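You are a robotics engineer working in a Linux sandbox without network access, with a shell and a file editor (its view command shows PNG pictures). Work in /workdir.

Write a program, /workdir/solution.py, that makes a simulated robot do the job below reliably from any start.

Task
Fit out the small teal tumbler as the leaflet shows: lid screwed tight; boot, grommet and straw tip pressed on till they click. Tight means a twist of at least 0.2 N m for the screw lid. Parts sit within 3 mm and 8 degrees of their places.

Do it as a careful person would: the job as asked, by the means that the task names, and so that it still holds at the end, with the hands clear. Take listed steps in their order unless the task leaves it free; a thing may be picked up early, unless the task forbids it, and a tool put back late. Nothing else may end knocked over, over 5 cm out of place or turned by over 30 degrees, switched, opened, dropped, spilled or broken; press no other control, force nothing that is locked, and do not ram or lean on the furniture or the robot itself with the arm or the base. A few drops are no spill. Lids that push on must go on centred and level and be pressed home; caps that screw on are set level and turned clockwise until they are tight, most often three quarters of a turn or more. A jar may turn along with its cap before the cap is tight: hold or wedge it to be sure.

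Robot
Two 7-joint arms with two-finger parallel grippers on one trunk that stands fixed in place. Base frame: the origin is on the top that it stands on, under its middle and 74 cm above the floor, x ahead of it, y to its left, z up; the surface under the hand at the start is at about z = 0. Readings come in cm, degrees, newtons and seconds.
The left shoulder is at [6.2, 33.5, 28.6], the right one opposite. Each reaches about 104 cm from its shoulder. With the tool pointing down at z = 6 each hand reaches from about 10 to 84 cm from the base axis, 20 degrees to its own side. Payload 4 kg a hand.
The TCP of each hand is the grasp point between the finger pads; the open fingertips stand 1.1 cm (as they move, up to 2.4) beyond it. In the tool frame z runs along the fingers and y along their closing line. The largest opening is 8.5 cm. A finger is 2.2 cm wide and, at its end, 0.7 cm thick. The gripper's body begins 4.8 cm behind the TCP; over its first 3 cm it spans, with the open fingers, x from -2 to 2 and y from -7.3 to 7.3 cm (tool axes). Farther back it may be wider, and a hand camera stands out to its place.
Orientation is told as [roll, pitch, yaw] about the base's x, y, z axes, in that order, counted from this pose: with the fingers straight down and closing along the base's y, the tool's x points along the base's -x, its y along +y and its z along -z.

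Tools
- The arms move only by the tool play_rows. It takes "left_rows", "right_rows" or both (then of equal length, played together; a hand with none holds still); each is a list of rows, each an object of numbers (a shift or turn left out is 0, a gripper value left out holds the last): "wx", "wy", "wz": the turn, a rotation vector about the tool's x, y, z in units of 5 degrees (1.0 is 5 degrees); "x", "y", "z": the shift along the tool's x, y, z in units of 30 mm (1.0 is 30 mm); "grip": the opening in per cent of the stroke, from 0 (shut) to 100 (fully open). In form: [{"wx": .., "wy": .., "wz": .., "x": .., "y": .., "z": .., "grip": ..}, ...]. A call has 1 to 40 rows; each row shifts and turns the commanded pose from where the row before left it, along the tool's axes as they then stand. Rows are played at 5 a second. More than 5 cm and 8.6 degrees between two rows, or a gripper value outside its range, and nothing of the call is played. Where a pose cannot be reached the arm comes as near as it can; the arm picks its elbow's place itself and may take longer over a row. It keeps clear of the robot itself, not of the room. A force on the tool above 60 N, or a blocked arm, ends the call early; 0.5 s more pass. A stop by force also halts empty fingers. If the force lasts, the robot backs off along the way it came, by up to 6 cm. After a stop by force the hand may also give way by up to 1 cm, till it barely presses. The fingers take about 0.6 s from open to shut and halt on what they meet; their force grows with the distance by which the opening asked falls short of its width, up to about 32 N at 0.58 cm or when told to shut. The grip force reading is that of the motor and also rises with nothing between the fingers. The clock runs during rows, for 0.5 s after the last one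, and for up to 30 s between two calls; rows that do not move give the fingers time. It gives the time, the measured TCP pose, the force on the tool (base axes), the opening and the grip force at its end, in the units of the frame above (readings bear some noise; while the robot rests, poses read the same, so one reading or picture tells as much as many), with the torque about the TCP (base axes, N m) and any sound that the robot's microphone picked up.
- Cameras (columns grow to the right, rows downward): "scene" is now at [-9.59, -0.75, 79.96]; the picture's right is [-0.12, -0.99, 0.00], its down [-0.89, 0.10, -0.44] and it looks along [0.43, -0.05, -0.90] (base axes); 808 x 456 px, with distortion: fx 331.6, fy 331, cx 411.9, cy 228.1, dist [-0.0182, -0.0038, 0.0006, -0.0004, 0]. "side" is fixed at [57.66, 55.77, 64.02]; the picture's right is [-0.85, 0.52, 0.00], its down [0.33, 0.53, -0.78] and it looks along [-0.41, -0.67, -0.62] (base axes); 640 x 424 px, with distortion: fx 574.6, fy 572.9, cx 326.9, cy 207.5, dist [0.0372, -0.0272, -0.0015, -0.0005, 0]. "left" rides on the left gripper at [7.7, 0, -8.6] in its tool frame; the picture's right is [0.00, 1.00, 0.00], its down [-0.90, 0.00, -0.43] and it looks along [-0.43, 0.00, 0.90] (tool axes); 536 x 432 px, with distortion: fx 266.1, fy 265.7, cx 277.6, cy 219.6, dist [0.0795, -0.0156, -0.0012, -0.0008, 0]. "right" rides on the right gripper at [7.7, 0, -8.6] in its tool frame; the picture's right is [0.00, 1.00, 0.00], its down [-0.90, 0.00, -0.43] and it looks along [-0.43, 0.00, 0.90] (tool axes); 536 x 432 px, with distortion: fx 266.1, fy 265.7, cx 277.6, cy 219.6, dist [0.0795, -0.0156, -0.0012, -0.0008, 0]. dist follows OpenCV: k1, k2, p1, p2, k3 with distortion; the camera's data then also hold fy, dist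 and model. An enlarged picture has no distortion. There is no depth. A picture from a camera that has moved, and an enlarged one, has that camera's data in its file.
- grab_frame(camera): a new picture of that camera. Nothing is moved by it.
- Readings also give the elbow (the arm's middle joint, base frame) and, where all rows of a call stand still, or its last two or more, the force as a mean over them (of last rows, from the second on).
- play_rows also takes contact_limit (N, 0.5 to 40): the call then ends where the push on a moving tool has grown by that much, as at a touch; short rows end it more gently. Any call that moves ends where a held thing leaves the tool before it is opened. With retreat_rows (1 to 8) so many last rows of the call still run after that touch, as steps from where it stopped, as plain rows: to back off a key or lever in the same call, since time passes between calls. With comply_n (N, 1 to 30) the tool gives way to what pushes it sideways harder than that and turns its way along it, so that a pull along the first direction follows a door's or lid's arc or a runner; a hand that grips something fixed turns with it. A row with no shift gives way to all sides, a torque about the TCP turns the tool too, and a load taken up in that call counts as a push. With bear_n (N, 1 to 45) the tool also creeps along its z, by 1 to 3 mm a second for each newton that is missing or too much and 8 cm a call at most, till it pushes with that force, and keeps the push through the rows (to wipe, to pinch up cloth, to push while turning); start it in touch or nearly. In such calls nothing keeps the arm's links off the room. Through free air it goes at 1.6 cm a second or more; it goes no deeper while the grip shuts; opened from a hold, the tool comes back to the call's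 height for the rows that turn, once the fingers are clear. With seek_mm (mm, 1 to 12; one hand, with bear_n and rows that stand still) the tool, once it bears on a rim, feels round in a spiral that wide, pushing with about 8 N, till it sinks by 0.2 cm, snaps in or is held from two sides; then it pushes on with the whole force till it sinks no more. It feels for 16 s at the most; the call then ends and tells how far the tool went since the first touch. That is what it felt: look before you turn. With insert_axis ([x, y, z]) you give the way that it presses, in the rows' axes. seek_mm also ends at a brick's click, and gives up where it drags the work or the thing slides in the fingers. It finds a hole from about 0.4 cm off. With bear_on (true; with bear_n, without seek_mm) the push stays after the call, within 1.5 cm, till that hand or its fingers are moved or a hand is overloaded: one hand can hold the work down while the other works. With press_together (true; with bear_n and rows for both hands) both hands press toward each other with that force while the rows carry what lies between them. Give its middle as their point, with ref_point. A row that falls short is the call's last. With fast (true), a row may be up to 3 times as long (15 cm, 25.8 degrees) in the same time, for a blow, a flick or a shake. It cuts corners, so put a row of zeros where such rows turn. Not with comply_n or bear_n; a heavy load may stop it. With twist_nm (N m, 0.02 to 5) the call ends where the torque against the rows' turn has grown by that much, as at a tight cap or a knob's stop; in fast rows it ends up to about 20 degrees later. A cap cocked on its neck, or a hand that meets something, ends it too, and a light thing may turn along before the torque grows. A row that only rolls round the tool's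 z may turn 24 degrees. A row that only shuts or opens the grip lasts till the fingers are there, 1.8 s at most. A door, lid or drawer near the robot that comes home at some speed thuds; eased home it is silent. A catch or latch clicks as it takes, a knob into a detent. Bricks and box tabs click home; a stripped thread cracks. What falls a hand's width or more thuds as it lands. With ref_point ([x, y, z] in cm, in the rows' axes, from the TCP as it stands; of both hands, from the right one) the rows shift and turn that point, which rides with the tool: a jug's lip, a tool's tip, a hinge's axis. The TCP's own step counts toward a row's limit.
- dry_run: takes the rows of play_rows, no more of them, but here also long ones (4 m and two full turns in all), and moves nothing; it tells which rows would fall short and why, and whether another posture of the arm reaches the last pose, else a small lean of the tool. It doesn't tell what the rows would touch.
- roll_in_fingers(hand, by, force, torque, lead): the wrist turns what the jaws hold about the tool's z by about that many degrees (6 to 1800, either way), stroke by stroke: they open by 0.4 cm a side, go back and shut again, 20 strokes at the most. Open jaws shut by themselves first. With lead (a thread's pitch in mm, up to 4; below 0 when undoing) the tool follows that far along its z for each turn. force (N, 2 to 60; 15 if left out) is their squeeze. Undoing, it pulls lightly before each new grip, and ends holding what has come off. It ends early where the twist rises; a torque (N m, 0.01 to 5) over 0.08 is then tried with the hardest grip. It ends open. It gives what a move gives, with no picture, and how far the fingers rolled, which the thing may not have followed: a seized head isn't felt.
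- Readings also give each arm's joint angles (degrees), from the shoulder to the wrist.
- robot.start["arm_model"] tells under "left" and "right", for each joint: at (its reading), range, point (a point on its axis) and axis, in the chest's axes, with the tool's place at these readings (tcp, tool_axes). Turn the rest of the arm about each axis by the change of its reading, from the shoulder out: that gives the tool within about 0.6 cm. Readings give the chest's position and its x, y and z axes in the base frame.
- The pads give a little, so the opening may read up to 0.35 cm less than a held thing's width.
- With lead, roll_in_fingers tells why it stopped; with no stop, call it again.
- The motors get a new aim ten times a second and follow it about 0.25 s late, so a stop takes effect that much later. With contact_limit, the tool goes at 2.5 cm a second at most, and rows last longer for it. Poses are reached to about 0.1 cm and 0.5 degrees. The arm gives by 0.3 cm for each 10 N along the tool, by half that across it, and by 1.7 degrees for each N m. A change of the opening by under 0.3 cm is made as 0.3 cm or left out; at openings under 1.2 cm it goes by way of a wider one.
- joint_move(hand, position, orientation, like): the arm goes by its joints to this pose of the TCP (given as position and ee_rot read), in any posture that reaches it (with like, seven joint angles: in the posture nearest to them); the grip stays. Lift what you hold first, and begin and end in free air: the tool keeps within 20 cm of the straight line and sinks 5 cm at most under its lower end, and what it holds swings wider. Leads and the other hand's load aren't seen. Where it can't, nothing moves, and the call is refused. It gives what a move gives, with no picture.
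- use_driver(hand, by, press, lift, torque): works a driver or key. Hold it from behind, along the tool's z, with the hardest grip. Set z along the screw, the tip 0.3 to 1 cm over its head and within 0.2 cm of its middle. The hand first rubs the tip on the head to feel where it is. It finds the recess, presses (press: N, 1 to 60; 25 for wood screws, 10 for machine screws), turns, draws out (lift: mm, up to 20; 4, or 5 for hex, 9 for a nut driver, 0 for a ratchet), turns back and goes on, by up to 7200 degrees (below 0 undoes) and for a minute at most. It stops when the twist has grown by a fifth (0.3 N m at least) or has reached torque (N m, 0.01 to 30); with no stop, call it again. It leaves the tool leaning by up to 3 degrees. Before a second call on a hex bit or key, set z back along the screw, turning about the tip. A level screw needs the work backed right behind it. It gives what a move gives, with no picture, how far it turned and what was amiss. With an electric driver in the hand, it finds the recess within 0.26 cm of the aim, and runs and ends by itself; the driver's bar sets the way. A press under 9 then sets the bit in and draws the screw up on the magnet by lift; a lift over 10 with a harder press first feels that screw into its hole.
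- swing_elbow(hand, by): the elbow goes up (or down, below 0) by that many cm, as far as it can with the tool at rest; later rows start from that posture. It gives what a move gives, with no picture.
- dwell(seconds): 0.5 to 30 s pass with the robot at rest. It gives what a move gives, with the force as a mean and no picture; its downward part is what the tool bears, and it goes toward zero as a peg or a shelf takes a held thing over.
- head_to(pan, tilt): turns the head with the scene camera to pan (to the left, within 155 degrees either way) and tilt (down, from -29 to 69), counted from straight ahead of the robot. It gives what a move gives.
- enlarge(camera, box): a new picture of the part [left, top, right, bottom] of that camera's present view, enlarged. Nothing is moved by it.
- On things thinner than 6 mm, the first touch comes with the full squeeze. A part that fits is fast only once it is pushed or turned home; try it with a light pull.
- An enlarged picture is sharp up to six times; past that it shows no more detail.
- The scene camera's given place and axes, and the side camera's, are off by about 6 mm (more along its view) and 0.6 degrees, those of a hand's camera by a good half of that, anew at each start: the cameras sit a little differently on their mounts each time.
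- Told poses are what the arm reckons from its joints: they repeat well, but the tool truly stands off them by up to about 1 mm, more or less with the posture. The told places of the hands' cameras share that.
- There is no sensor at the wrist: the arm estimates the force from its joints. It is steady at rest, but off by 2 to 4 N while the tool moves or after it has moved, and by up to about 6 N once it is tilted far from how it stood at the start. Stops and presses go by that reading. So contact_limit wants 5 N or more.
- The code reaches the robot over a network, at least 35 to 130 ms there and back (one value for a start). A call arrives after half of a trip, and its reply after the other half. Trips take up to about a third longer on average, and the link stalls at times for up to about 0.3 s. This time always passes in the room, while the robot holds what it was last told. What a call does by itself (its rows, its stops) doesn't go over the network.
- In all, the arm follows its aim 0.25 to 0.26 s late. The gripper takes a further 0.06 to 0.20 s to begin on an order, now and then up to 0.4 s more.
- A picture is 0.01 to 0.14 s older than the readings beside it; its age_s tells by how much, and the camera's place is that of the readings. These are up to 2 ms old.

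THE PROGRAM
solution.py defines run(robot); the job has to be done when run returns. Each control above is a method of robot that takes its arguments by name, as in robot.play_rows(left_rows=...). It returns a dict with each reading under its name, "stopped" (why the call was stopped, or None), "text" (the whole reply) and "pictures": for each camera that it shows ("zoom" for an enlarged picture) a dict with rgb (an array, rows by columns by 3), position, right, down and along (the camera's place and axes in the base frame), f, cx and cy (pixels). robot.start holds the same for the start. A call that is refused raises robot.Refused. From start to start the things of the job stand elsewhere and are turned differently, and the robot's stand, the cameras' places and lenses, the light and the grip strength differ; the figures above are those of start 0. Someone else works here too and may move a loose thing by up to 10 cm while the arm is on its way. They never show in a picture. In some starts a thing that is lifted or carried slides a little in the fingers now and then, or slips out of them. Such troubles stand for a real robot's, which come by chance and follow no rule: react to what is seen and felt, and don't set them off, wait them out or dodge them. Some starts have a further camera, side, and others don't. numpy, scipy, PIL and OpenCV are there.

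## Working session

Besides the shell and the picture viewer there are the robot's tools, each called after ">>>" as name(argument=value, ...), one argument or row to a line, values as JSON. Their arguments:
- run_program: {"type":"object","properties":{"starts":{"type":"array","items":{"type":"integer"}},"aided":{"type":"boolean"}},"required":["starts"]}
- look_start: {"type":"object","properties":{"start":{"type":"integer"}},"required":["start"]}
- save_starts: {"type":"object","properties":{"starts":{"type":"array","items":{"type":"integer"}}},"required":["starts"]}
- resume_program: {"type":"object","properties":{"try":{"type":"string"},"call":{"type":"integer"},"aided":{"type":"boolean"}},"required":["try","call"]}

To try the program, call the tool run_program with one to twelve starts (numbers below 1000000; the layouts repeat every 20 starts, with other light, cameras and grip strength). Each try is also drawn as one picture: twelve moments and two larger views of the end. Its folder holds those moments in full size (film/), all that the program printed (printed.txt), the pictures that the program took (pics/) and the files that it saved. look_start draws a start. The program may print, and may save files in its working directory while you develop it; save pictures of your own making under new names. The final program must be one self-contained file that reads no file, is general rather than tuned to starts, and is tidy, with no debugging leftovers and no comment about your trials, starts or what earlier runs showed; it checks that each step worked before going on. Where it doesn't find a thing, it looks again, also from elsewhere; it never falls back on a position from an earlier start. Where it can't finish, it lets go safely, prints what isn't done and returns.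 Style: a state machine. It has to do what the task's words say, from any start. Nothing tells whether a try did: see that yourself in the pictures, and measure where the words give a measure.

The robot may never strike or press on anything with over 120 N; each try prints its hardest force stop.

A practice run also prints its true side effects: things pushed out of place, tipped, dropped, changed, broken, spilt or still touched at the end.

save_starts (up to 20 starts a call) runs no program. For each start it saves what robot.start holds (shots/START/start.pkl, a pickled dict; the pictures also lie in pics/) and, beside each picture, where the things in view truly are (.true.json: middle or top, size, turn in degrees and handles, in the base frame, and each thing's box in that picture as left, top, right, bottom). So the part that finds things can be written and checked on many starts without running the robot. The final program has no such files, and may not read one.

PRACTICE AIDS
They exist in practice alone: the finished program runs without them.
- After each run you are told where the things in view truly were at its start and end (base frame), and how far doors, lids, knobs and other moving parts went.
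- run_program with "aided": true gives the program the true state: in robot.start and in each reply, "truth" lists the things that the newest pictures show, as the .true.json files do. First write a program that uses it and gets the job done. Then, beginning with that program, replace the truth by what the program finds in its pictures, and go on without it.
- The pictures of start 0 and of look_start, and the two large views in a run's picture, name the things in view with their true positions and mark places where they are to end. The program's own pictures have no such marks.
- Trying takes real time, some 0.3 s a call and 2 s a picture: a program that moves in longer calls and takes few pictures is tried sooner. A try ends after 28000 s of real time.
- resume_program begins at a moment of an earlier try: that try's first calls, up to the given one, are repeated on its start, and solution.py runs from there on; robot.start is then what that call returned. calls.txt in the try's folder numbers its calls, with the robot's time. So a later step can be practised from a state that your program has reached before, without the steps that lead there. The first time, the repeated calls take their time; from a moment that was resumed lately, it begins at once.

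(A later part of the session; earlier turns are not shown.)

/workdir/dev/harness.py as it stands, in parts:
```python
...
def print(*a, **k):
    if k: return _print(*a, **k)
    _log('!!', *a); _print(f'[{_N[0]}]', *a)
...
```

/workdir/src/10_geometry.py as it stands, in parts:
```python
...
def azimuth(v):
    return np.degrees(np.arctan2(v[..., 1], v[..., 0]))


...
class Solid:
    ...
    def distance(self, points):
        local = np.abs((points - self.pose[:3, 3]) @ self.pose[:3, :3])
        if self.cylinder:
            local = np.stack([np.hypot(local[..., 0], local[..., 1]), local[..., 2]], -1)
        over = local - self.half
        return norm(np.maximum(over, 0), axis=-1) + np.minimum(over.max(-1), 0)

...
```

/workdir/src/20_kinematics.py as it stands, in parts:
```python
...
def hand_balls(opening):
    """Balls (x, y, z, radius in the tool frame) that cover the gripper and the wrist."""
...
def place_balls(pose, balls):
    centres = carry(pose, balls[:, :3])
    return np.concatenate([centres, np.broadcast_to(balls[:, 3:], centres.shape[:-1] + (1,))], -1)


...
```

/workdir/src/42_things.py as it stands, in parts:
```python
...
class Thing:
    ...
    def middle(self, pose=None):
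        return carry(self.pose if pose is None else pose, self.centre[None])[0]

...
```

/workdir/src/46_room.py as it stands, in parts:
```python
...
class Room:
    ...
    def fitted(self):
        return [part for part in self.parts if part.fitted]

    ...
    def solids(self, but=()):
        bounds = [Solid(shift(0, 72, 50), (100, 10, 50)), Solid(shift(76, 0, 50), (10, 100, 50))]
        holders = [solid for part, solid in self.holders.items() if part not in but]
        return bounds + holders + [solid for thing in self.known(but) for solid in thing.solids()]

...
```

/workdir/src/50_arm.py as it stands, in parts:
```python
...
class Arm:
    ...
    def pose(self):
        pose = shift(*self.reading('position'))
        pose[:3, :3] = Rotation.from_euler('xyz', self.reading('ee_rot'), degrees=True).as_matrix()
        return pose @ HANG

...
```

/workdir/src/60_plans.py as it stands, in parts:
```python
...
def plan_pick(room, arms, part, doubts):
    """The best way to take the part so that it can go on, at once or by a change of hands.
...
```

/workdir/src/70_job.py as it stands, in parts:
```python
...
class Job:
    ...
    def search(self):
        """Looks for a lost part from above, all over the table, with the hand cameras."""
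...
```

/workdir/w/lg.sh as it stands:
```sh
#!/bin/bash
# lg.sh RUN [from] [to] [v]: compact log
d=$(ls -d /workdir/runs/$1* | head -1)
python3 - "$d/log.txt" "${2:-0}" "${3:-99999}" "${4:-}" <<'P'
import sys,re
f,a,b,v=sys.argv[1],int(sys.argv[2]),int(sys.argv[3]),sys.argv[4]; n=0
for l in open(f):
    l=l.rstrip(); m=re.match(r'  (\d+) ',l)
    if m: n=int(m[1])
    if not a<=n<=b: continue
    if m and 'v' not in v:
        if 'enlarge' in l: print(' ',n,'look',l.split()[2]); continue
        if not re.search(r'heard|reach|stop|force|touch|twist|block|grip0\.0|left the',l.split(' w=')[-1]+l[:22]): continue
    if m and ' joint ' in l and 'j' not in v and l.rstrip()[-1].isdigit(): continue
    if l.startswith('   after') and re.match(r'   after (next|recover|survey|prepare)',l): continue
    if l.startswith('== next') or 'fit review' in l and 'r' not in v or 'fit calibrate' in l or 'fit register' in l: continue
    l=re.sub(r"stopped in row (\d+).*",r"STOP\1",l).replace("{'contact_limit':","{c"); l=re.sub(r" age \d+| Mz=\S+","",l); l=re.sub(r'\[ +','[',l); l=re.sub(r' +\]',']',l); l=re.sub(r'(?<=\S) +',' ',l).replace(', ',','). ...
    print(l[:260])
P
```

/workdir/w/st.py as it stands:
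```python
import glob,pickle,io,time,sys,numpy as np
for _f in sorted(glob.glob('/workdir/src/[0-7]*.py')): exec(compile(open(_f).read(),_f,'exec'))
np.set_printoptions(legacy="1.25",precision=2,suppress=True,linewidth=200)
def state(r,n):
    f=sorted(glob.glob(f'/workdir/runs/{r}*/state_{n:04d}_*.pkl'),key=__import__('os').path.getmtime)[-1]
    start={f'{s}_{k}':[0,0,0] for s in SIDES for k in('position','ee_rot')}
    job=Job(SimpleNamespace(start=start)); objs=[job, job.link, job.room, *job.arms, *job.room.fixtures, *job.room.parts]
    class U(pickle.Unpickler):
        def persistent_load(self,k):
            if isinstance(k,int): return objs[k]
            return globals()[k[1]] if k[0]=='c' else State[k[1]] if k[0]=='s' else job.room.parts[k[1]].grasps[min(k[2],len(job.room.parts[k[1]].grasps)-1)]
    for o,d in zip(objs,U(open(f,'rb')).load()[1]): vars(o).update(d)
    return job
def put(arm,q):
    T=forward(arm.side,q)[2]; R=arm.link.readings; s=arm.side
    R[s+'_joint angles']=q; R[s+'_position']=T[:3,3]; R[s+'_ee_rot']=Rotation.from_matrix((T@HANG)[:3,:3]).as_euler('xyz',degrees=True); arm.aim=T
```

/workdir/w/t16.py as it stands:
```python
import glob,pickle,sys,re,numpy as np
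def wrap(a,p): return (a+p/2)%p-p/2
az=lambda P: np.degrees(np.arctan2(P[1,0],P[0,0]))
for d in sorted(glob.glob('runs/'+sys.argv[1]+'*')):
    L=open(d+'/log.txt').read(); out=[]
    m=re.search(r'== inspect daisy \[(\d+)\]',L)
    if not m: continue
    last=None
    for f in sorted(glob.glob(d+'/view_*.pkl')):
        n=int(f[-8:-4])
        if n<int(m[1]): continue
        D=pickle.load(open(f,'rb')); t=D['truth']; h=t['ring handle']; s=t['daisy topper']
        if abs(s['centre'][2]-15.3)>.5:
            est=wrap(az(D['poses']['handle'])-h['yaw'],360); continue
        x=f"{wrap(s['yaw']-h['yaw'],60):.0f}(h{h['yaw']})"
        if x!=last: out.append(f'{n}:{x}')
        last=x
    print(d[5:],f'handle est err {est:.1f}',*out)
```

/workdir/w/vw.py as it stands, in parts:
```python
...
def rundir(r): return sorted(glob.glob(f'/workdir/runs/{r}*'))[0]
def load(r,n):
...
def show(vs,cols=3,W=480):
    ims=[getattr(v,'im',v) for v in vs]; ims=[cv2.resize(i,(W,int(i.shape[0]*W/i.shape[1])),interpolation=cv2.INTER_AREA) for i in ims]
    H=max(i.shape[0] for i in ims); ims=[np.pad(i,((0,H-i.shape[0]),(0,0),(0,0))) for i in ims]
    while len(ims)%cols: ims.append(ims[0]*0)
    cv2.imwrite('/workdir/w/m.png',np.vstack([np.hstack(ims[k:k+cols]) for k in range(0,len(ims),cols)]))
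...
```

```bash
cd /workdir; w/lg.sh 026_start305 522 545 v | grep -vE "fit settled|look_for .* (daisy|tip)|look scene" | cut -c1-170;  w/lg.sh 026_start305 765 800 v | cut -c1-150 | grep -v genexpr
```

```text
  523 enlarge right [187,137,365,281]
     fit pick:straw score 0.69 shown 1.00 step [0.32 -0.01 -0.] [3.3 0.42 -0.5]
  524 r n2 t=868.7 p=[34.26,-26.74,23.31] r=[1.5,-10.2,149.6] F=[-0.4,1.0,0.2] w=2.65 T[32.5,-26.0,9.1]/0 T[23.4,-2.4,6.8]/0
  525 r n9 t=871.1 p=[33.59,-26.51,19.49] r=[1.1,-10.4,149.6] F=[0.9,0.3,-0.5] w=2.65 T[32.5,-26.0,9.1]/0 T[23.4,-2.4,6.8]/0 {c 7}
  526 r grip0.0 t=872.2 p=[33.59,-26.51,19.49] r=[1.1,-10.4,149.6] F=[0.8,0.4,-0.4] w=0.82 T[32.5,-26.0,9.1]/0 T[23.4,-2.4,6.8]/0
  527 r n10 t=874.8 p=[33.6,-26.55,23.52] r=[1.1,-10.4,149.6] F=[0.3,0.1,-0.6] w=0.82 T[32.5,-26.0,13.1]/0 T[23.4,-2.4,6.8]/0 {c 15}
   after pick cpu 0.3: straw at [32.13 -25.91 14.67] err [-0.37 0.09 1.57] tilt 10.4/0
== line_up straw [527]
  530 r n2 t=879.5 p=[23.19,-2.5,37.11] r=[-0.1,-0.2,-120.1] F=[1.8,0.9,-1.2] w=0.82 T[23.4,-1.9,26.7]/10 T[23.4,-2.4,6.8]/0
  531 enlarge right [166,134,389,313]
     fit <genexpr> score 0.52 shown 0.90 step [0.18 -0.1 0.] [0.68 1.46 -0.04]
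     fit <genexpr> score 0.50 shown 0.95 step [-0.46 -0.03 1.3] [-1.93 10.85 0.78]
     fit cup_shift score 0.44 shown 0.60 step [0.11 0.25 -0.] [0. 0. -0.]
     held straw at [23.21 -2.09 28.12] err [-0.19 -0.19 1.42] tilt 1.5/10 | top grommet at [23.24 -2.47 13.96] err [-0.16 -0.07 -0.04] tilt 0.0/0
  532 r n3 t=880.8 p=[23.23,-2.63,33.79] r=[0.3,-1.4,-120.1] F=[1.4,0.6,0.2] w=0.82 T[23.4,-2.2,23.4]/9 T[23.4,-2.4,6.8]/0
  533 enlarge right [222,121,329,207]
     fit cup_shift score 0.71 shown 0.85 step [0.13 0.2 0.01] [0.05 -0.02 -0.]
     held straw at [23.21 -2.42 24.79] err [-0.19 -0.22 1.39] tilt 0.3/9 | top grommet at [23.37 -2.27 13.96] err [-0.03 0.13 -0.04] tilt 0.0/0
   after line_up cpu 0.3: straw at [23.21 -2.42 24.79] err [-0.19 -0.22 1.39] tilt 0.3/9
== insert straw [533]
  534 r n2 t=882.0 p=[23.39,-2.41,33.5] r=[0.3,-1.4,-120.1] F=[0.0,-0.7,-0.6] w=0.82 T[23.5,-2.0,23.1]/9 T[23.4,-2.4,6.8]/0
  535 r n2 t=882.9 p=[23.34,-2.5,33.3] r=[0.3,-1.4,-120.1] F=[0.4,-0.8,0.2] w=0.82 T[23.5,-2.1,22.9]/9 T[23.4,-2.4,6.8]/0
  536 r n2 t=883.8 p=[23.4,-2.52,33.05] r=[0.4,-1.4,-120.1] F=[2.5,-0.3,2.1] w=0.82 T[23.6,-2.1,22.6]/9 T[23.4,-2.4,6.8]/0
  537 r n9 t=885.1 p=[23.39,-2.48,32.99] r=[0.3,-1.4,-120.1] F=[0.5,0.3,0.3] w=0.82 T[24.1,-1.3,22.8]/16 T[23.3,-2.6,6.8]/1 {c 6.0} STOP4
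  538 r n2 t=886.0 p=[23.43,-2.38,33.55] r=[0.9,-1.8,-120.1] F=[-0.1,0.9,-1.0] w=0.82 T[24.2,-1.3,23.3]/16 T[23.4,-2.4,6.8]/0
  539 r n2 t=887.0 p=[23.4,-2.3,33.33] r=[0.9,-1.8,-120.1] F=[1.1,-0.1,-0.1] w=0.82 T[24.2,-1.2,23.1]/16 T[23.4,-2.4,6.8]/0
  540 r n2 t=887.9 p=[23.41,-2.17,33.04] r=[0.9,-1.8,-120.1] F=[1.2,1.2,-0.8] w=0.82 T[24.2,-1.1,22.8]/16 T[23.4,-2.4,6.8]/0
  541 r n9 t=890.3 p=[23.43,-2.3,31.6] r=[0.9,-1.8,-120.1] F=[0.1,1.4,0.4] w=0.82 T[24.2,-1.2,21.4]/16 T[23.4,-2.4,6.8]/0 {c 6.0}
  542 r n25 t=895.8 p=[23.49,-2.36,19.88] r=[1.0,-1.7,-120.1] F=[0.8,0.0,1.1] w=0.74 T[26.2,2.0,11.9]/46 T[23.3,-2.4,6.8]/0 {c 6.0}
  543 r n7 t=897.8 p=[23.52,-2.38,18.72] r=[1.0,-1.7,-120.1] F=[1.4,-0.7,0.7] w=0.74 T[26.7,2.9,12.0]/57 T[23.3,-2.4,6.8]/0 {c 6.0}
  544 r grip2.6 t=898.7 p=[23.52,-2.4,18.61] r=[1.0,-1.7,-120.1] F=[0.1,-0.7,0.1] w=2.57 T[22.8,3.3,1.0]/86 T[23.3,-2.4,6.8]/0
  545 r n6 t=900.4 p=[23.48,-2.38,22.67] r=[1.0,-1.7,-120.1] F=[0.8,0.4,-1.3] w=2.57 T[22.7,3.4,0.4]/90 T[23.3,-2.4,6.8]/0
   after insert cpu 0.0: straw at [23.37 -2.27 10.1] err [0.67 -5.67 9.7] tilt 0.0/90
== check straw [545]
  765 l n10 t=1302.6 p=[22.96,-2.76,21.33] r=[0.1,0.0,90.1] F=[-2.0,-0.8,0.2] w=1.29 T[22.9,-2.7,19.3]/2 T[23.0,-2.7,6.8]/0 {c 6.0} STOP9
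  766 l n4 t=1303.7 p=[22.97,-2.73,21.33] r=[-0.1,0.2,89.7] F=[-1.5,0.3,0.6] w=1.29 T[23.0,-2.6,19.3]/1 T[23.0,-2.7,6.8]/0 {c 6.0} STOP3
  767 l n2 t=1304.7 p=[22.97,-2.74,21.32] r=[-0.1,0.2,89.7] F=[-1.3,0.7,1.5] w=1.29 T[23.0,-2.6,19.3]/1 T[23.0,-2.7,6.8]/0
  768 l n2 t=1305.6 p=[22.99,-2.76,21.29] r=[-0.2,0.3,89.7] F=[-1.6,-0.6,5.6] w=1.29 T[23.0,-2.7,19.2]/1 T[23.0,-2.7,6.8]/0
  769 l n2 t=1306.6 p=[23.01,-2.77,21.28] r=[-0.2,0.3,89.7] F=[-1.6,-0.3,7.5] w=1.29 T[23.0,-2.7,19.2]/1 T[23.0,-2.7,6.7]/0
  770 l n2 t=1307.5 p=[23.03,-2.77,21.27] r=[-0.3,0.4,89.7] F=[-2.1,-0.5,9.3] w=1.29 T[23.0,-2.7,19.2]/1 T[23.0,-2.7,6.7]/0
  771 l n2 t=1308.4 p=[22.96,-2.85,21.26] r=[-0.3,0.4,89.7] F=[-1.9,0.6,11.0] w=1.29 T[23.0,-2.8,19.2]/1 T[23.0,-2.8,6.7]/0
  772 l n2 t=1309.4 p=[23.0,-2.84,21.25] r=[-0.3,0.5,89.7] F=[-2.2,0.7,13.2] w=1.29 T[23.0,-2.8,19.2]/1 T[23.0,-2.8,6.7]/0
  773 l n2 t=1310.3 p=[22.98,-2.87,21.25] r=[-0.4,0.5,89.7] F=[-2.1,0.6,15.5] w=1.29 T[23.0,-2.8,19.2]/1 T[23.0,-2.8,6.7]/0
  774 l n2 t=1311.3 p=[23.02,-2.91,21.22] r=[-0.4,0.5,89.7] F=[-2.3,1.1,18.0] w=1.29 T[23.0,-2.8,19.2]/1 T[23.0,-2.8,6.7]/0
  775 l n2 t=1312.2 p=[22.99,-2.95,21.22] r=[-0.5,0.5,89.7] F=[-1.8,0.9,20.1] w=1.29 T[23.0,-2.9,19.2]/1 T[23.0,-2.8,6.7]/0
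  776 l n2 t=1313.1 p=[23.03,-2.95,21.21] r=[-0.5,0.6,89.7] F=[-2.4,0.2,22.6] w=1.29 T[23.1,-2.9,19.2]/1 T[23.0,-2.8,6.7]/0
  777 l n2 t=1314.1 p=[22.99,-2.98,21.2] r=[-0.5,0.7,89.7] F=[-2.1,0.4,25.0] w=1.29 T[23.0,-2.9,19.2]/1 T[23.0,-2.8,6.7]/0
  778 l grip2.9 t=1316.0 p=[23.02,-3.01,21.33] r=[-0.5,0.6,89.7] F=[-1.2,-1.1,-2.0] w=2.85 T[23.0,-2.8,19.3]/1 T[23.0,-2.8,6.8]/0
  779 l n5 t=1317.5 p=[22.91,-2.71,24.0] r=[0.0,0.2,89.7] F=[-1.5,1.0,-3.7] w=2.85 T[23.0,-2.8,19.3]/1 T[23.0,-2.8,6.8]/0
   after insert cpu 0.0: tip at [23.05 -2.71 19.81] err [0.05 0.09 0.51] tilt 0.0/1
== check tip [779]
  781 l grip8.5 t=1319.9 p=[23.07,-2.73,26.13] r=[0.0,0.2,90.1] F=[-1.4,0.3,-2.3] w=8.5 T[23.0,-2.8,19.3]/1 T[23.0,-2.8,6.8]/0
  782 enlarge left [187,145,365,289]
     fit cup_shift score 0.55 shown 0.60 step [-0.04 -0.26 0.] [0. 0.01 0.]
     fit see_lean score 0.86 shown 0.36 step [0.02 0. -0.] [1.87 0.95 -0.]
     look_on_cup tip at [23.13 -3.13 19.75] err [0.13 -0.33 0.45] tilt 1.9/1
   after check cpu 0.5: tip at [23.13 -3.13 19.75] err [0.13 -0.33 0.45] tilt 1.9/1
== press tip [782]
  783 l grip0.0 t=1321.5 p=[23.07,-2.73,26.13] r=[0.0,0.2,90.1] F=[-1.4,0.3,-2.3] w=0.0 T[23.0,-2.8,19.3]/1 T[23.0,-2.8,6.8]/0
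  785 l n17 t=1326.2 p=[23.13,-3.2,22.94] r=[0.0,0.2,90.1] F=[-1.9,0.0,-1.0] w=0.0 T[23.0,-3.0,19.3]/1 T[23.0,-2.8,6.8]/0 {c 6} STOP17
  786 l n2 t=1327.2 p=[23.14,-3.2,22.93] r=[0.0,0.2,90.1] F=[-1.8,0.1,-0.2] w=0.0 T[23.0,-3.0,19.3]/1 T[23.0,-2.8,6.8]/0
  787 l n2 t=1328.1 p=[23.14,-3.23,22.92] r=[-0.1,0.2,90.1] F=[-2.4,0.1,1.8] w=0.0 T[23.0,-3.0,19.3]/1 T[23.0,-2.8,6.8]/0
  788 l n2 t=1329.1 p=[23.13,-3.25,22.92] r=[-0.1,0.3,90.1] F=[-2.3,0.4,5.7] w=0.0 T[23.0,-3.0,19.2]/1 T[23.0,-2.8,6.7]/0
  789 l n2 t=1330.0 p=[23.14,-3.27,22.91] r=[-0.2,0.4,90.1] F=[-2.2,0.4,7.4] w=0.0 T[23.0,-3.1,19.2]/1 T[23.0,-2.8,6.7]/0
  790 l n2 t=1331.0 p=[23.17,-3.31,22.9] r=[-0.2,0.4,90.1] F=[-2.3,1.1,10.2] w=0.0 T[23.0,-3.1,19.2]/1 T[23.0,-2.8,6.7]/0
  791 l n2 t=1331.9 p=[23.18,-3.36,22.89] r=[-0.2,0.4,90.1] F=[-2.4,1.2,12.8] w=0.0 T[23.0,-3.1,19.2]/2 T[23.0,-2.9,6.7]/0
  792 l n2 t=1332.8 p=[23.18,-3.36,22.87] r=[-0.2,0.4,90.1] F=[-2.1,1.1,14.7] w=0.0 T[23.0,-3.1,19.2]/2 T[23.0,-2.9,6.7]/0
  793 l n2 t=1333.8 p=[23.14,-3.39,22.86] r=[-0.3,0.5,90.1] F=[-1.6,1.0,17.5] w=0.0 T[23.0,-3.2,19.2]/2 T[23.0,-2.9,6.7]/0
  794 l n2 t=1334.7 p=[23.16,-3.46,22.85] r=[-0.3,0.5,90.1] F=[-1.9,0.9,19.6] w=0.0 T[23.0,-3.2,19.2]/3 T[23.0,-2.9,6.7]/0
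  795 l n2 t=1335.7 p=[23.18,-3.45,22.84] r=[-0.3,0.5,90.1] F=[-2.3,0.6,21.6] w=0.0 T[23.0,-3.2,19.2]/3 T[23.0,-2.9,6.7]/0
  796 l n2 t=1336.6 p=[23.12,-3.45,22.84] r=[-0.4,0.6,90.1] F=[-2.0,0.7,23.6] w=0.0 T[23.0,-3.2,19.2]/3 T[22.9,-2.9,6.7]/0
  797 l n2 t=1337.5 p=[23.15,-3.48,22.83] r=[-0.4,0.6,90.1] F=[-2.2,0.9,25.1] w=0.0 T[23.0,-3.2,19.2]/3 T[22.9,-2.9,6.7]/0
  798 l n2 t=1338.5 p=[23.18,-3.54,22.82] r=[-0.4,0.6,90.1] F=[-2.2,1.8,27.2] w=0.0 T[23.0,-3.3,19.2]/3 T[23.0,-2.9,6.7]/0
  799 l n2 t=1339.4 p=[23.17,-3.57,22.81] r=[-0.5,0.7,90.1] F=[-2.6,1.5,32.2] w=0.0 T[23.0,-3.3,19.1]/3 T[23.0,-2.9,6.7]/0
  800 l n3 t=1340.6 p=[23.06,-3.06,25.42] r=[0.0,0.2,90.1] F=[-1.2,-0.6,-3.1] w=0.0 T[23.0,-3.0,19.3]/1 T[22.9,-2.9,6.8]/0
   after press cpu 0.1: tip at [23.13 -3.13 19.75] err [0.13 -0.13 0.45] tilt 1.9/1
!! tip: it does not click
== recover tip [800]
```

```bash
cd /workdir; w/lg.sh 026_start305 384 522 | grep -E "straw" | grep -v "^ *[0-9]" | cut -c1-150|tail -14; python3 - <<'E'
exec(open('w/vw.py').read())
import re
L=open(rundir('026_start305')+'/log.txt').read(); m=re.search(r'== inspect straw \[\d+\].*?(\d+) enlarge',L,re.S); n=int(m[1]); print(n)
ims=[cv2.imread(rundir('026_start305')+f'/fit_{n:04d}.jpg')]+[load('026_start305',k)[0] for k in (523,634,639,660)]
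ims.append(cv2.imread(rundir('026_start305')+f'/fit_0603.jpg'))
show(ims,3,520)
E
```

```text
     look_for 0.89 straw at [32.4 -26.18 9.07] err [-0.1 -0.18 -0.03] tilt 0.1/0
     fit settled:straw score 0.86 shown 0.90 step [-0. -0. -0.] [0. -0. -0.]
== inspect straw [516]
     look_for 0.69 straw at [31.32 -25.83 9.03] err [-1.18 0.17 -0.07] tilt 8.8/0
     fit settled:straw score 0.74 shown 1.00 step [0.06 -0.02 -0.] [0.2 0.32 -0.03]
   after inspect cpu 1.2: straw at [31.8 -25.86 10.64] err [-0.7 0.14 1.54] tilt 9.1/0
== pick straw [520]
520
```

View /workdir/w/m.png

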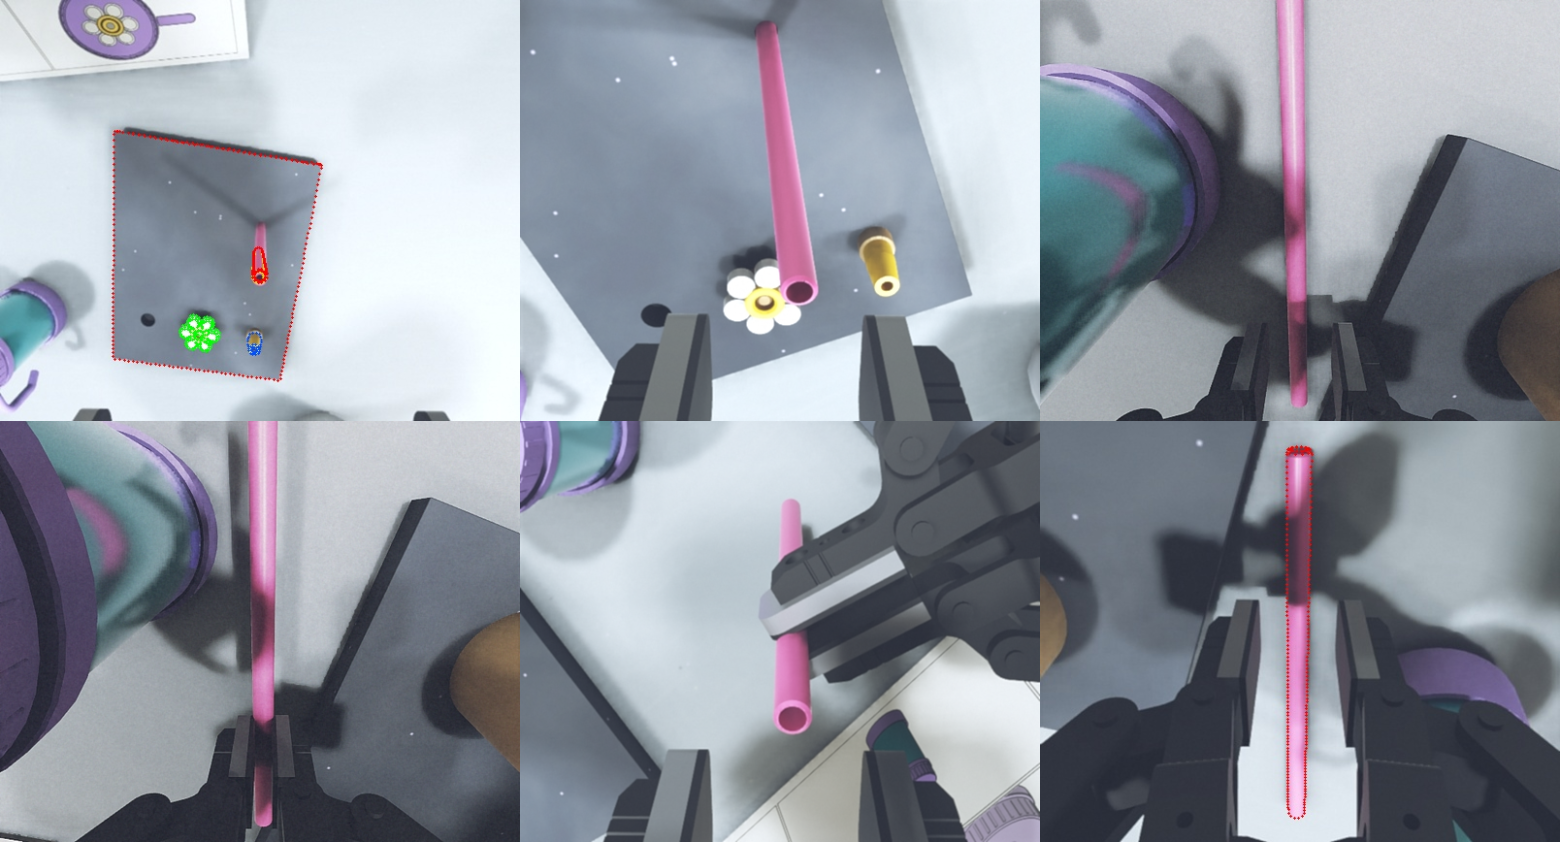

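```bash
cd /workdir; w/lg.sh 026_start305 595 605 vj | grep -v MOVED | cut -c1-150; cat > w/t18.py <<'E'
exec(open('w/st.py').read())
job=state('026_start305',595); room=job.room; part=job.part
for a in job.arms: a.whim=min(job.troubles,4.)
print([(p.name,p.middle()) for p in room.fitted()],azimuth(room.named['handle'].pose[:3,0]))
way=plan_pick(room,job.arms,part,job.doubts); arm=way.arm; print(arm.side,way.cost,way.start[:3,3])
B=place_balls(way.start,hand_balls(way.grasp.opening))
for p in room.fitted():
    g=np.min([s.distance(B[:,:3])-B[:,3] for s in p.solids()],0); print(p.name,g.min().round(2),hand_balls(way.grasp.opening)[g.argmin()])
E
python3 w/t18.py; python3 - <<'E'
import pickle
D=pickle.load(open('/workdir/runs/026_start305/view_0595.pkl','rb')); print({k:(v['centre'],v['yaw']) for k,v in D['truth'].items() if k in('ring handle','screw lid')})
E
```

```text
  595 enlarge right [0,0,535,431]
     look_for 0.84 straw at [22.8 3.21 0.31] err [0.1 -0.19 -0.09] tilt 88.9/90
     fit settled:straw score 0.84 shown 1.00 step [0.06 0.02 0.] [0. -0. -0.05]
   after inspect cpu 1.9: straw at [22.82 3.22 0.4] err [0.12 -0.18 0.] tilt 90.0/90
== pick straw [595]
  596 r grip2.4 t=1001.4 p=[20.45,5.57,7.59] r=[-22.0,12.3,72.5] F=[0.8,0.2,-1.1] w=2.38 T[22.7,3.4,0.4]/90 T[23.3,-2.4,6.8]/0
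  597 r joint t=1002.5 p=[19.57,6.47,10.43] r=[-21.9,12.3,72.5] F=[-0.4,0.4,-0.8] w=2.38 T[22.7,3.4,0.4]/90 T[23.3,-2.4,6.8]/0
  598 r joint t=1005.4 p=[20.97,5.99,8.69] r=[-19.6,-3.7,28.8] F=[2.1,1.3,-0.9] w=2.38 T[22.7,3.4,0.4]/90 T[23.3,-2.4,6.8]/0
  599 r joint t=1008.3 p=[22.25,5.6,7.28] r=[-9.0,-11.9,-17.6] F=[0.4,0.2,-2.3] w=2.38 T[22.7,3.4,0.4]/90 T[23.3,-2.4,6.8]/0
  600 r joint t=1011.1 p=[23.62,5.22,6.16] r=[0.7,-9.9,-65.9] F=[-0.2,-0.1,-0.8] w=2.38 T[22.7,3.4,0.4]/90 T[23.3,-2.4,6.8]/0
  601 r joint t=1013.9 p=[25.12,4.87,5.26] r=[3.5,-3.5,-113.3] F=[0.2,0.0,-0.1] w=2.38 T[22.7,3.4,0.4]/90 T[23.3,-2.4,6.8]/0
  602 r joint t=1016.7 p=[26.74,4.77,5.33] r=[0.2,-0.9,-161.1] F=[2.5,0.6,12.1] w=2.38 T[22.7,3.4,0.4]/90 T[22.5,-1.9,7.1]/8
  603 enlarge right [118,136,440,395]
     fit pick:straw score 0.75 shown 1.00 step [0.11 0.24 -0.] [0. -0. 0.12]
  604 r n2 t=1017.8 p=[26.78,4.94,5.29] r=[0.2,-0.8,-161.1] F=[1.4,1.3,11.6] w=2.38 T[22.7,3.4,0.4]/90 T[22.5,-1.8,7.1]/9
  605 r n6 t=1018.9 p=[26.93,5.19,5.23] r=[0.1,-1.0,-161.1] F=[-0.2,1.2,-1.3] w=2.38 T[22.7,3.4,0.4]/90 T[22.9,-2.8,6.8]/1 {c 7} STOP3
   after pick cpu 0.6: straw at [22.92 3.46 0.4] err [0.22 0.06 -0.] tilt 90.0/90
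!! straw: the right hand fell short: STOP3
== recover straw [605]
[('boot', array([23.48, -2.58,  1.27])), ('tumbler', array([23.48, -2.58,  6.75])), ('handle', array([22.17, -2.95,  8.51])), ('seal', array([23.48, -2.58, 12.93])), ('lid', array([23.48, -2.58, 12.85])), ('grommet', array([23.48, -2.58, 13.96]))] -164.21230630327014
right 9.506934004953067 [26.69  4.55  4.7 ]
boot 2.38 [-0.45  1.9   1.2   0.7 ]
tumbler 0.72 [-0.7  4.5 -5.   1.2]
handle 0.33 [-0.7  5.9 -7.6  1.3]
seal 0.78 [-0.7  5.9 -7.6  1.3]
lid 0.4 [-0.7  5.9 -7.6  1.3]
grommet 2.5 [ -4.4   0.  -11.4   2.4]
{'ring handle': ([21.9, -2.8, 8.4], -164.0), 'screw lid': ([23.3, -2.4, 12.8], -8.0)}
```

```bash
cd /workdir; w/lg.sh 026_start301 444 530 | grep -vE "fit settled|look_for .* (tip)|look scene|board| look (left|right)" | cut -c1-170; python3 w/t16.py 026_start301;  w/lg.sh 026_start301 129 133 | cut -c1-150; w/lg.sh 026_start319 70 78 | cut -c1-150
```

```text
     fit cup_shift score 0.81 shown 0.66 step [0.04 0.08 -0.] [-0.01 0. 0.]
     fit <genexpr>:daisy score 0.77 shown 0.87 step [0.09 -0. 0.02] [-0.09 0.12 -20.93]
     fit <genexpr>:daisy score 0.75 shown 0.87 step [0.1 -0.01 0.04] [-0.45 0.26 -21.]
     look_on_cup daisy at [26.78 5.65 15.27] err [-0.02 -0.05 -0.03] tilt 0.2/0
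!! daisy: no petal points along the handle
   after check cpu 1.5: daisy at [26.78 5.65 15.27] err [-0.02 -0.05 -0.03] tilt 0.2/0
== pick daisy [444]
     fit pick:daisy score 0.77 shown 0.87 step [-0.01 0.06 0.07] [-0.09 -0.01 -0.12]
  455 l grip0.0 t=787.1 p=[26.75,6.32,17.0] r=[0.2,20.1,90.4] F=[-0.5,0.1,-0.9] w=3.52 T[26.7,5.7,15.3]/2 T[26.7,5.7,6.8]/0
   after pick cpu 0.2: daisy at [26.78 5.65 22.67] err [0.08 -0.05 0.07] tilt 0.1/2
== line_up daisy [456]
     fit <genexpr> score 0.71 shown 0.97 step [-0.07 0.11 -0.01] [-2.13 -0.3 -0.19]
     fit <genexpr> score 0.72 shown 0.97 step [-0.05 0.11 -0.03] [-2.44 -0.31 -0.35]
     fit cup_shift score 0.80 shown 0.38 step [0.05 -0.02 0.] [-0. 0. 0.]
     fit see_lean score 0.00 shown 0.01 step [-0. -0. 0.] [-0. 0. 0.]
     held daisy at [26.6 5.62 24.01] err [-0. 0.02 0.01] tilt 2.0/2 | top straw at [26.7 5.61 10.1] err [0. -0.09 -0.] tilt 0.7/0
     fit <genexpr> score 0.63 shown 0.99 step [-0.01 -0.03 -0.01] [-0.21 0.06 -0.16]
     fit <genexpr> score 0.63 shown 0.99 step [0.01 -0.04 -0.03] [-0.28 0.13 -0.2]
     fit cup_shift score 0.88 shown 0.24 step [-0. 0.03 0.] [0. -0. -0.]
     fit see_lean score 0.07 shown 0.14 step [-0. 0. 0.] [-4.91 -4.76 0.]
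   after line_up cpu 0.7: daisy at [26.77 5.7 20.77] err [-0.03 0. 0.07] tilt 0.4/0
!! daisy: the straw is not where it was
== recover daisy [463]
== survey daisy [465]
== line_up daisy [472]
     fit <genexpr> score 0.78 shown 0.99 step [0.15 -0.01 0.01] [0.06 0.01 -0.09]
     fit <genexpr> score 0.78 shown 0.99 step [0.14 -0.01 0.02] [0.08 -0.1 -0.08]
     fit cup_shift score 0.84 shown 0.74 step [0.09 0.17 0.] [0.01 0. 0.]
     fit see_lean score 0.00 shown 0.00 step [0. 0. 0.] [0. 0. 0.]
     held daisy at [26.77 5.75 24.07] err [0.07 0.05 0.07] tilt 0.3/0 | top straw at [26.84 5.83 10.1] err [0.14 0.13 -0.] tilt 0.7/0
     fit <genexpr> score 0.72 shown 1.00 step [-0.02 -0.02 0.01] [0.04 0.03 -0.03]
     fit <genexpr> score 0.73 shown 1.00 step [-0.04 -0.02 0.03] [0.1 -0.12 0.02]
     fit cup_shift score 0.85 shown 0.48 step [-0.01 -0.02 -0.] [0.01 0.01 0.]
     fit see_lean score 0.52 shown 0.05 step [-0. 0. -0.] [-0.32 -0.74 -0.]
     held daisy at [26.86 5.75 20.72] err [0.06 0.05 0.02] tilt 0.1/0 | top straw at [26.89 5.79 10.1] err [0.19 0.09 -0.] tilt 0.6/0
   after line_up cpu 0.6: daisy at [26.86 5.75 20.72] err [0.06 0.05 0.02] tilt 0.1/0
== insert daisy [480]
  486 l n8 t=842.0 p=[26.68,5.08,16.97] r=[-2.4,20.1,-110.5] F=[-0.4,-1.8,1.1] w=3.52 T[26.8,5.7,15.2]/0 T[26.8,5.7,6.8]/0 {c 6.0} STOP7
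  487 l n4 t=843.3 p=[26.66,5.05,16.97] r=[-2.4,20.1,-110.4] F=[-0.7,-1.4,0.1] w=3.52 T[26.8,5.7,15.3]/0 T[26.8,5.7,6.8]/0 {c 6.0} STOP3
   after insert cpu 0.0: daisy at [26.83 5.77 15.25] err [0.03 0.07 -0.05] tilt 0.0/0
== check daisy [489]
     fit cup_shift score 0.78 shown 0.54 step [-0.07 -0.02 0.] [-0.01 0.01 -0.]
     fit cup_shift score 0.84 shown 0.69 step [0.03 -0.02 0.] [-0.01 0.01 0.]
     fit <genexpr>:daisy score 0.76 shown 0.86 step [0.01 0. 0.05] [-0.04 0.11 -0.14]
     fit <genexpr>:daisy score 0.75 shown 0.86 step [0.01 0. 0.05] [-0.14 0.35 -0.18]
     look_on_cup daisy at [26.78 5.75 15.3] err [-0.02 0.05 -0.] tilt 0.1/0
!! daisy: no petal points along the handle
   after check cpu 1.6: daisy at [26.76 5.75 15.25] err [-0.04 0.05 -0.05] tilt 0.0/0
== check daisy [502]
     fit cup_shift score 0.85 shown 0.58 step [-0. 0.09 -0.] [-0.01 0.01 -0.]
     fit cup_shift score 0.73 shown 0.74 step [-0.18 -0.07 -0.01] [-0.02 -0.02 0.]
     fit <genexpr>:daisy score 0.72 shown 0.86 step [0.01 0.01 0.05] [-0.03 0.12 -0.11]
     fit <genexpr>:daisy score 0.71 shown 0.86 step [0.02 0.01 0.05] [-0.1 0.4 -0.17]
     look_on_cup daisy at [26.77 5.84 15.3] err [-0.03 0.14 0.] tilt 0.1/0
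!! daisy: no petal points along the handle
   after check cpu 1.5: daisy at [26.77 5.84 15.3] err [-0.03 0.14 0.] tilt 0.1/0
== pick daisy [517]
     fit pick:daisy score 0.78 shown 0.87 step [0.07 -0.05 0.] [0.09 -0.01 -0.01]
  528 l grip0.0 t=925.6 p=[26.84,5.77,17.04] r=[-0.2,0.1,-109.8] F=[-0.3,0.7,-1.0] w=3.52 T[26.8,5.7,15.3]/1 T[26.8,5.7,6.8]/0
   after pick cpu 0.3: daisy at [26.84 5.85 22.68] err [0.04 0.15 -0.02] tilt 0.1/1
== line_up daisy [529]
026_start301 handle est err 0.6 414:13(h137.0) 498:-7(h137.0) 554:0(h137.0) 603:1(h137.0)
  129 look left
     fit cup_shift score 0.66 shown 0.80 step [0.08 0.04 0.01] [-0.01 0. -0.]
     fit <genexpr>:handle score 0.47 shown 0.76 step [0. 0. 0.62] [0.18 0.06 4.18]
     fit <genexpr>:handle score 0.38 shown 0.68 step [0.23 0.68 -0.16] [7.91 -10.23 -2.66]
     look_on_cup handle at [24.53 4.5 9.12] err [-0.77 -0.2 -0.48] tilt 0.2/19
!! handle: it sits too high
   after check cpu 4.7: handle at [24.53 4.5 9.12] err [-0.77 -0.2 -0.48] tilt 0.2/19
== pick handle [129]
  132 look left
     fit pick:handle score 0.39 shown 0.63 step [0.36 0.04 -0.14] [-3.29 4.29 2.18]
   after pick cpu 0.5: handle at [24.53 4.5 9.12] err [-0.77 -0.2 -0.48] tilt 0.2/19
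!! handle: it has moved
== recover handle [132]
  70 look scene
  71 look scene
     fit look_for:handle score 0.85 shown 0.96 step [-0.01 -0. 0.02] [0.06 -0.01 -0.14]
     look_for 0.69 handle at [21.77 20.06 6.22] err [0.77 1.36 0.32] tilt 1.6/0
     look_for 0.87 seal at [24.77 29.98 2.28] err [1.17 1.68 -0.62] tilt 0.1/0
     look_for 0.78 lid at [32.36 -10.71 2.76] err [0.76 1.29 -0.04] tilt 1.6/0
     look_for 0.71 grommet at [23.89 -12.48 1.96] err [0.79 1.22 -0.04] tilt 1.5/0
     look_for 0.84 straw at [34.86 -22.19 9.01] err [0.56 1.31 -0.09] tilt 1.7/0
     look_for 0.66 daisy at [23.97 -17.98 3.14] err [0.77 1.22 -0.06] tilt 2.2/0
     look_for 0.85 tip at [24.06 -23.46 3.93] err [0.76 1.24 0.03] tilt 0.0/0
     fit settled:seal score 0.90 shown 1.00 step [-0. -0. 0.] [0. -0. 0.]
     fit settled:seal score 0.79 shown 0.31 step [0. 0.08 0.] [0. -0. -0.]
     fit settled:seal score 0.90 shown 1.00 step [0. -0. 0.] [0. -0. -0.]
     fit settled:tip score 0.85 shown 1.00 step [0.01 -0. 0.] [0. -0. -0.]
     fit settled:tip score 0.85 shown 1.00 step [0. -0. -0.] [0. -0. -0.]
     fit settled:straw score 0.75 shown 0.90 step [0.14 -0.07 0.] [0. 0. 0.]
     fit settled:lid score 0.82 shown 1.00 step [0.01 -0. 0.] [-0. -0. 0.]
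     fit settled:grommet score 0.66 shown 1.00 step [-0.02 0.01 -0.] [-0. -0. 0.]
     fit settled:grommet score 0.71 shown 0.96 step [-0.01 0. -0.] [-0. -0. 0.]
     fit settled:handle score 0.52 shown 1.00 step [-0.11 0.06 -0.] [0. -0. -1.15]
     fit settled:daisy score 0.62 shown 1.00 step [0.01 -0. 0.] [-0. -0. -0.02]
     fit settled:daisy score 0.64 shown 1.00 step [0. -0. -0.] [-0. -0. -0.02]
== check tumbler [71]
  76 look left
     fit cup_shift score 0.36 shown 0.41 step [-0.65 -1.03 0.] [-0. -0. -0.]
   after check cpu 0.4: tumbler at [26.66 0.05 6.75] err [0.96 1.25 -0.15] tilt 0.0/0
!! tumbler: the tumbler is not where it was
== recover tumbler [76]
== survey tumbler [78]
```

```bash
cd /workdir; wc -l src/*.py; cat build.sh; cat src/00_head.py src/10_geometry.py
```

```text
    20 src/00_head.py
    90 src/10_geometry.py
   107 src/20_kinematics.py
   184 src/30_shapes.py
   219 src/40_vision.py
   179 src/42_things.py
    93 src/44_find.py
   264 src/46_room.py
   319 src/50_arm.py
   254 src/60_plans.py
   581 src/70_job.py
  2310 total
#!/bin/bash
# build.sh [dev [RUN:CALL|- [stop expression] [extra file]]]
cd /workdir; cat src/*.py > solution.py
if [ "$1" = dev ]; then
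  cat dev/harness.py >> solution.py
  if [ -n "$2" ] && [ "$2" != - ]; then
    f=$(ls -t runs/${2%:*}*/state_$(printf %04d ${2#*:})_*.pkl | head -1); echo $f
    python3 -c "import zlib,base64,sys; print('\n_RESUME =',base64.b64encode(zlib.compress(open('$f','rb').read())))" >> solution.py
  fi
  [ -n "$3" ] && printf '\n_STOP = """%s"""\n' "$3" >> solution.py
  [ -n "$4" ] && cat "$4" >> solution.py
fi
python3 -m py_compile solution.py && wc -l solution.py
"""Fits out the teal tumbler as its leaflet shows."""
import contextlib
import copy
import enum
import functools
import warnings
from types import SimpleNamespace

import cv2
import numpy as np
from numpy.linalg import inv, norm
from scipy.sparse.csgraph import dijkstra
from scipy.spatial import cKDTree
from scipy.spatial.transform import Rotation


class Trouble(Exception):
    """A step went wrong and has to be begun anew."""


# --------------------------------------------------------------------------- geometry
# A pose is a 4 x 4 matrix, or a stack of them. Lengths are in cm, angles in degrees.

UP = np.array([0., 0., 1.])
HANG = np.diag([-1., 1., -1., 1.])      # the tool, fingers down, at roll = pitch = yaw = 0


def unit(v):
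    v = np.asarray(v, float)
    return v / np.maximum(norm(v, axis=-1, keepdims=True), 1e-9)


def shift(x=0., y=0., z=0.):
    x, y, z = np.broadcast_arrays(x, y, z)
    pose = np.tile(np.eye(4), x.shape + (1, 1))
    pose[..., :3, 3] = np.stack([x, y, z], -1)
    return pose


def turn(axis, angle):
    """A turn about 'x', 'y' or 'z'."""
    angle = np.radians(angle)
    i, j = {'x': (1, 2), 'y': (2, 0), 'z': (0, 1)}[axis]
    pose = np.tile(np.eye(4), np.shape(angle) + (1, 1))
    pose[..., i, i] = pose[..., j, j] = np.cos(angle)
    pose[..., j, i] = np.sin(angle)
    pose[..., i, j] = -np.sin(angle)
    return pose


def nudge(step):
    """The pose made of a shift (step[:3]) and a rotation vector in radians (step[3:])."""
    pose = shift(*step[:3])
    pose[:3, :3] = Rotation.from_rotvec(step[3:]).as_matrix()
    return pose


def frame(origin, z, x=(1., 0.01, 0.02)):
    """The pose at origin with this z axis, and its x axis as near to x as can be."""
    z = unit(z)
    y = unit(np.cross(z, x))
    pose = shift(*origin)
    pose[:3, :3] = np.column_stack([np.cross(y, z), y, z])
    return pose


def carry(pose, points):
    """Points (n x 3) given in the frame of each pose, in the outer frame."""
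    return points @ np.swapaxes(pose[..., :3, :3], -1, -2) + pose[..., None, :3, 3]


def pairs(a, b):
    """Every product of a pose of the stack a with a pose of the stack b."""
    return (np.reshape(a, (-1, 1, 4, 4)) @ np.reshape(b, (1, -1, 4, 4))).reshape(-1, 4, 4)


def between(a, b):
    """The angle between two directions."""
    return np.degrees(np.arccos(np.clip(np.sum(unit(a) * unit(b), -1), -1, 1)))


def azimuth(v):
    return np.degrees(np.arctan2(v[..., 1], v[..., 0]))


def wrap(angle, period=360.):
    return (angle + period / 2) % period - period / 2


class Solid:
    """A box, or a cylinder about z, that the arms keep clear of."""

    def __init__(self, pose, half_size, cylinder=False):
        self.pose, self.half, self.cylinder = pose, np.array(half_size, float), cylinder

    def distance(self, points):
        local = np.abs((points - self.pose[:3, 3]) @ self.pose[:3, :3])
        if self.cylinder:
            local = np.stack([np.hypot(local[..., 0], local[..., 1]), local[..., 2]], -1)
        over = local - self.half
        return norm(np.maximum(over, 0), axis=-1) + np.minimum(over.max(-1), 0)

    def moved(self, pose):
        return Solid(pose @ self.pose, self.half, self.cylinder)


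def rod(radius, bottom, top, x=0., y=0.):
    return Solid(shift(x, y, (bottom + top) / 2), (radius, (top - bottom) / 2), cylinder=True)
```

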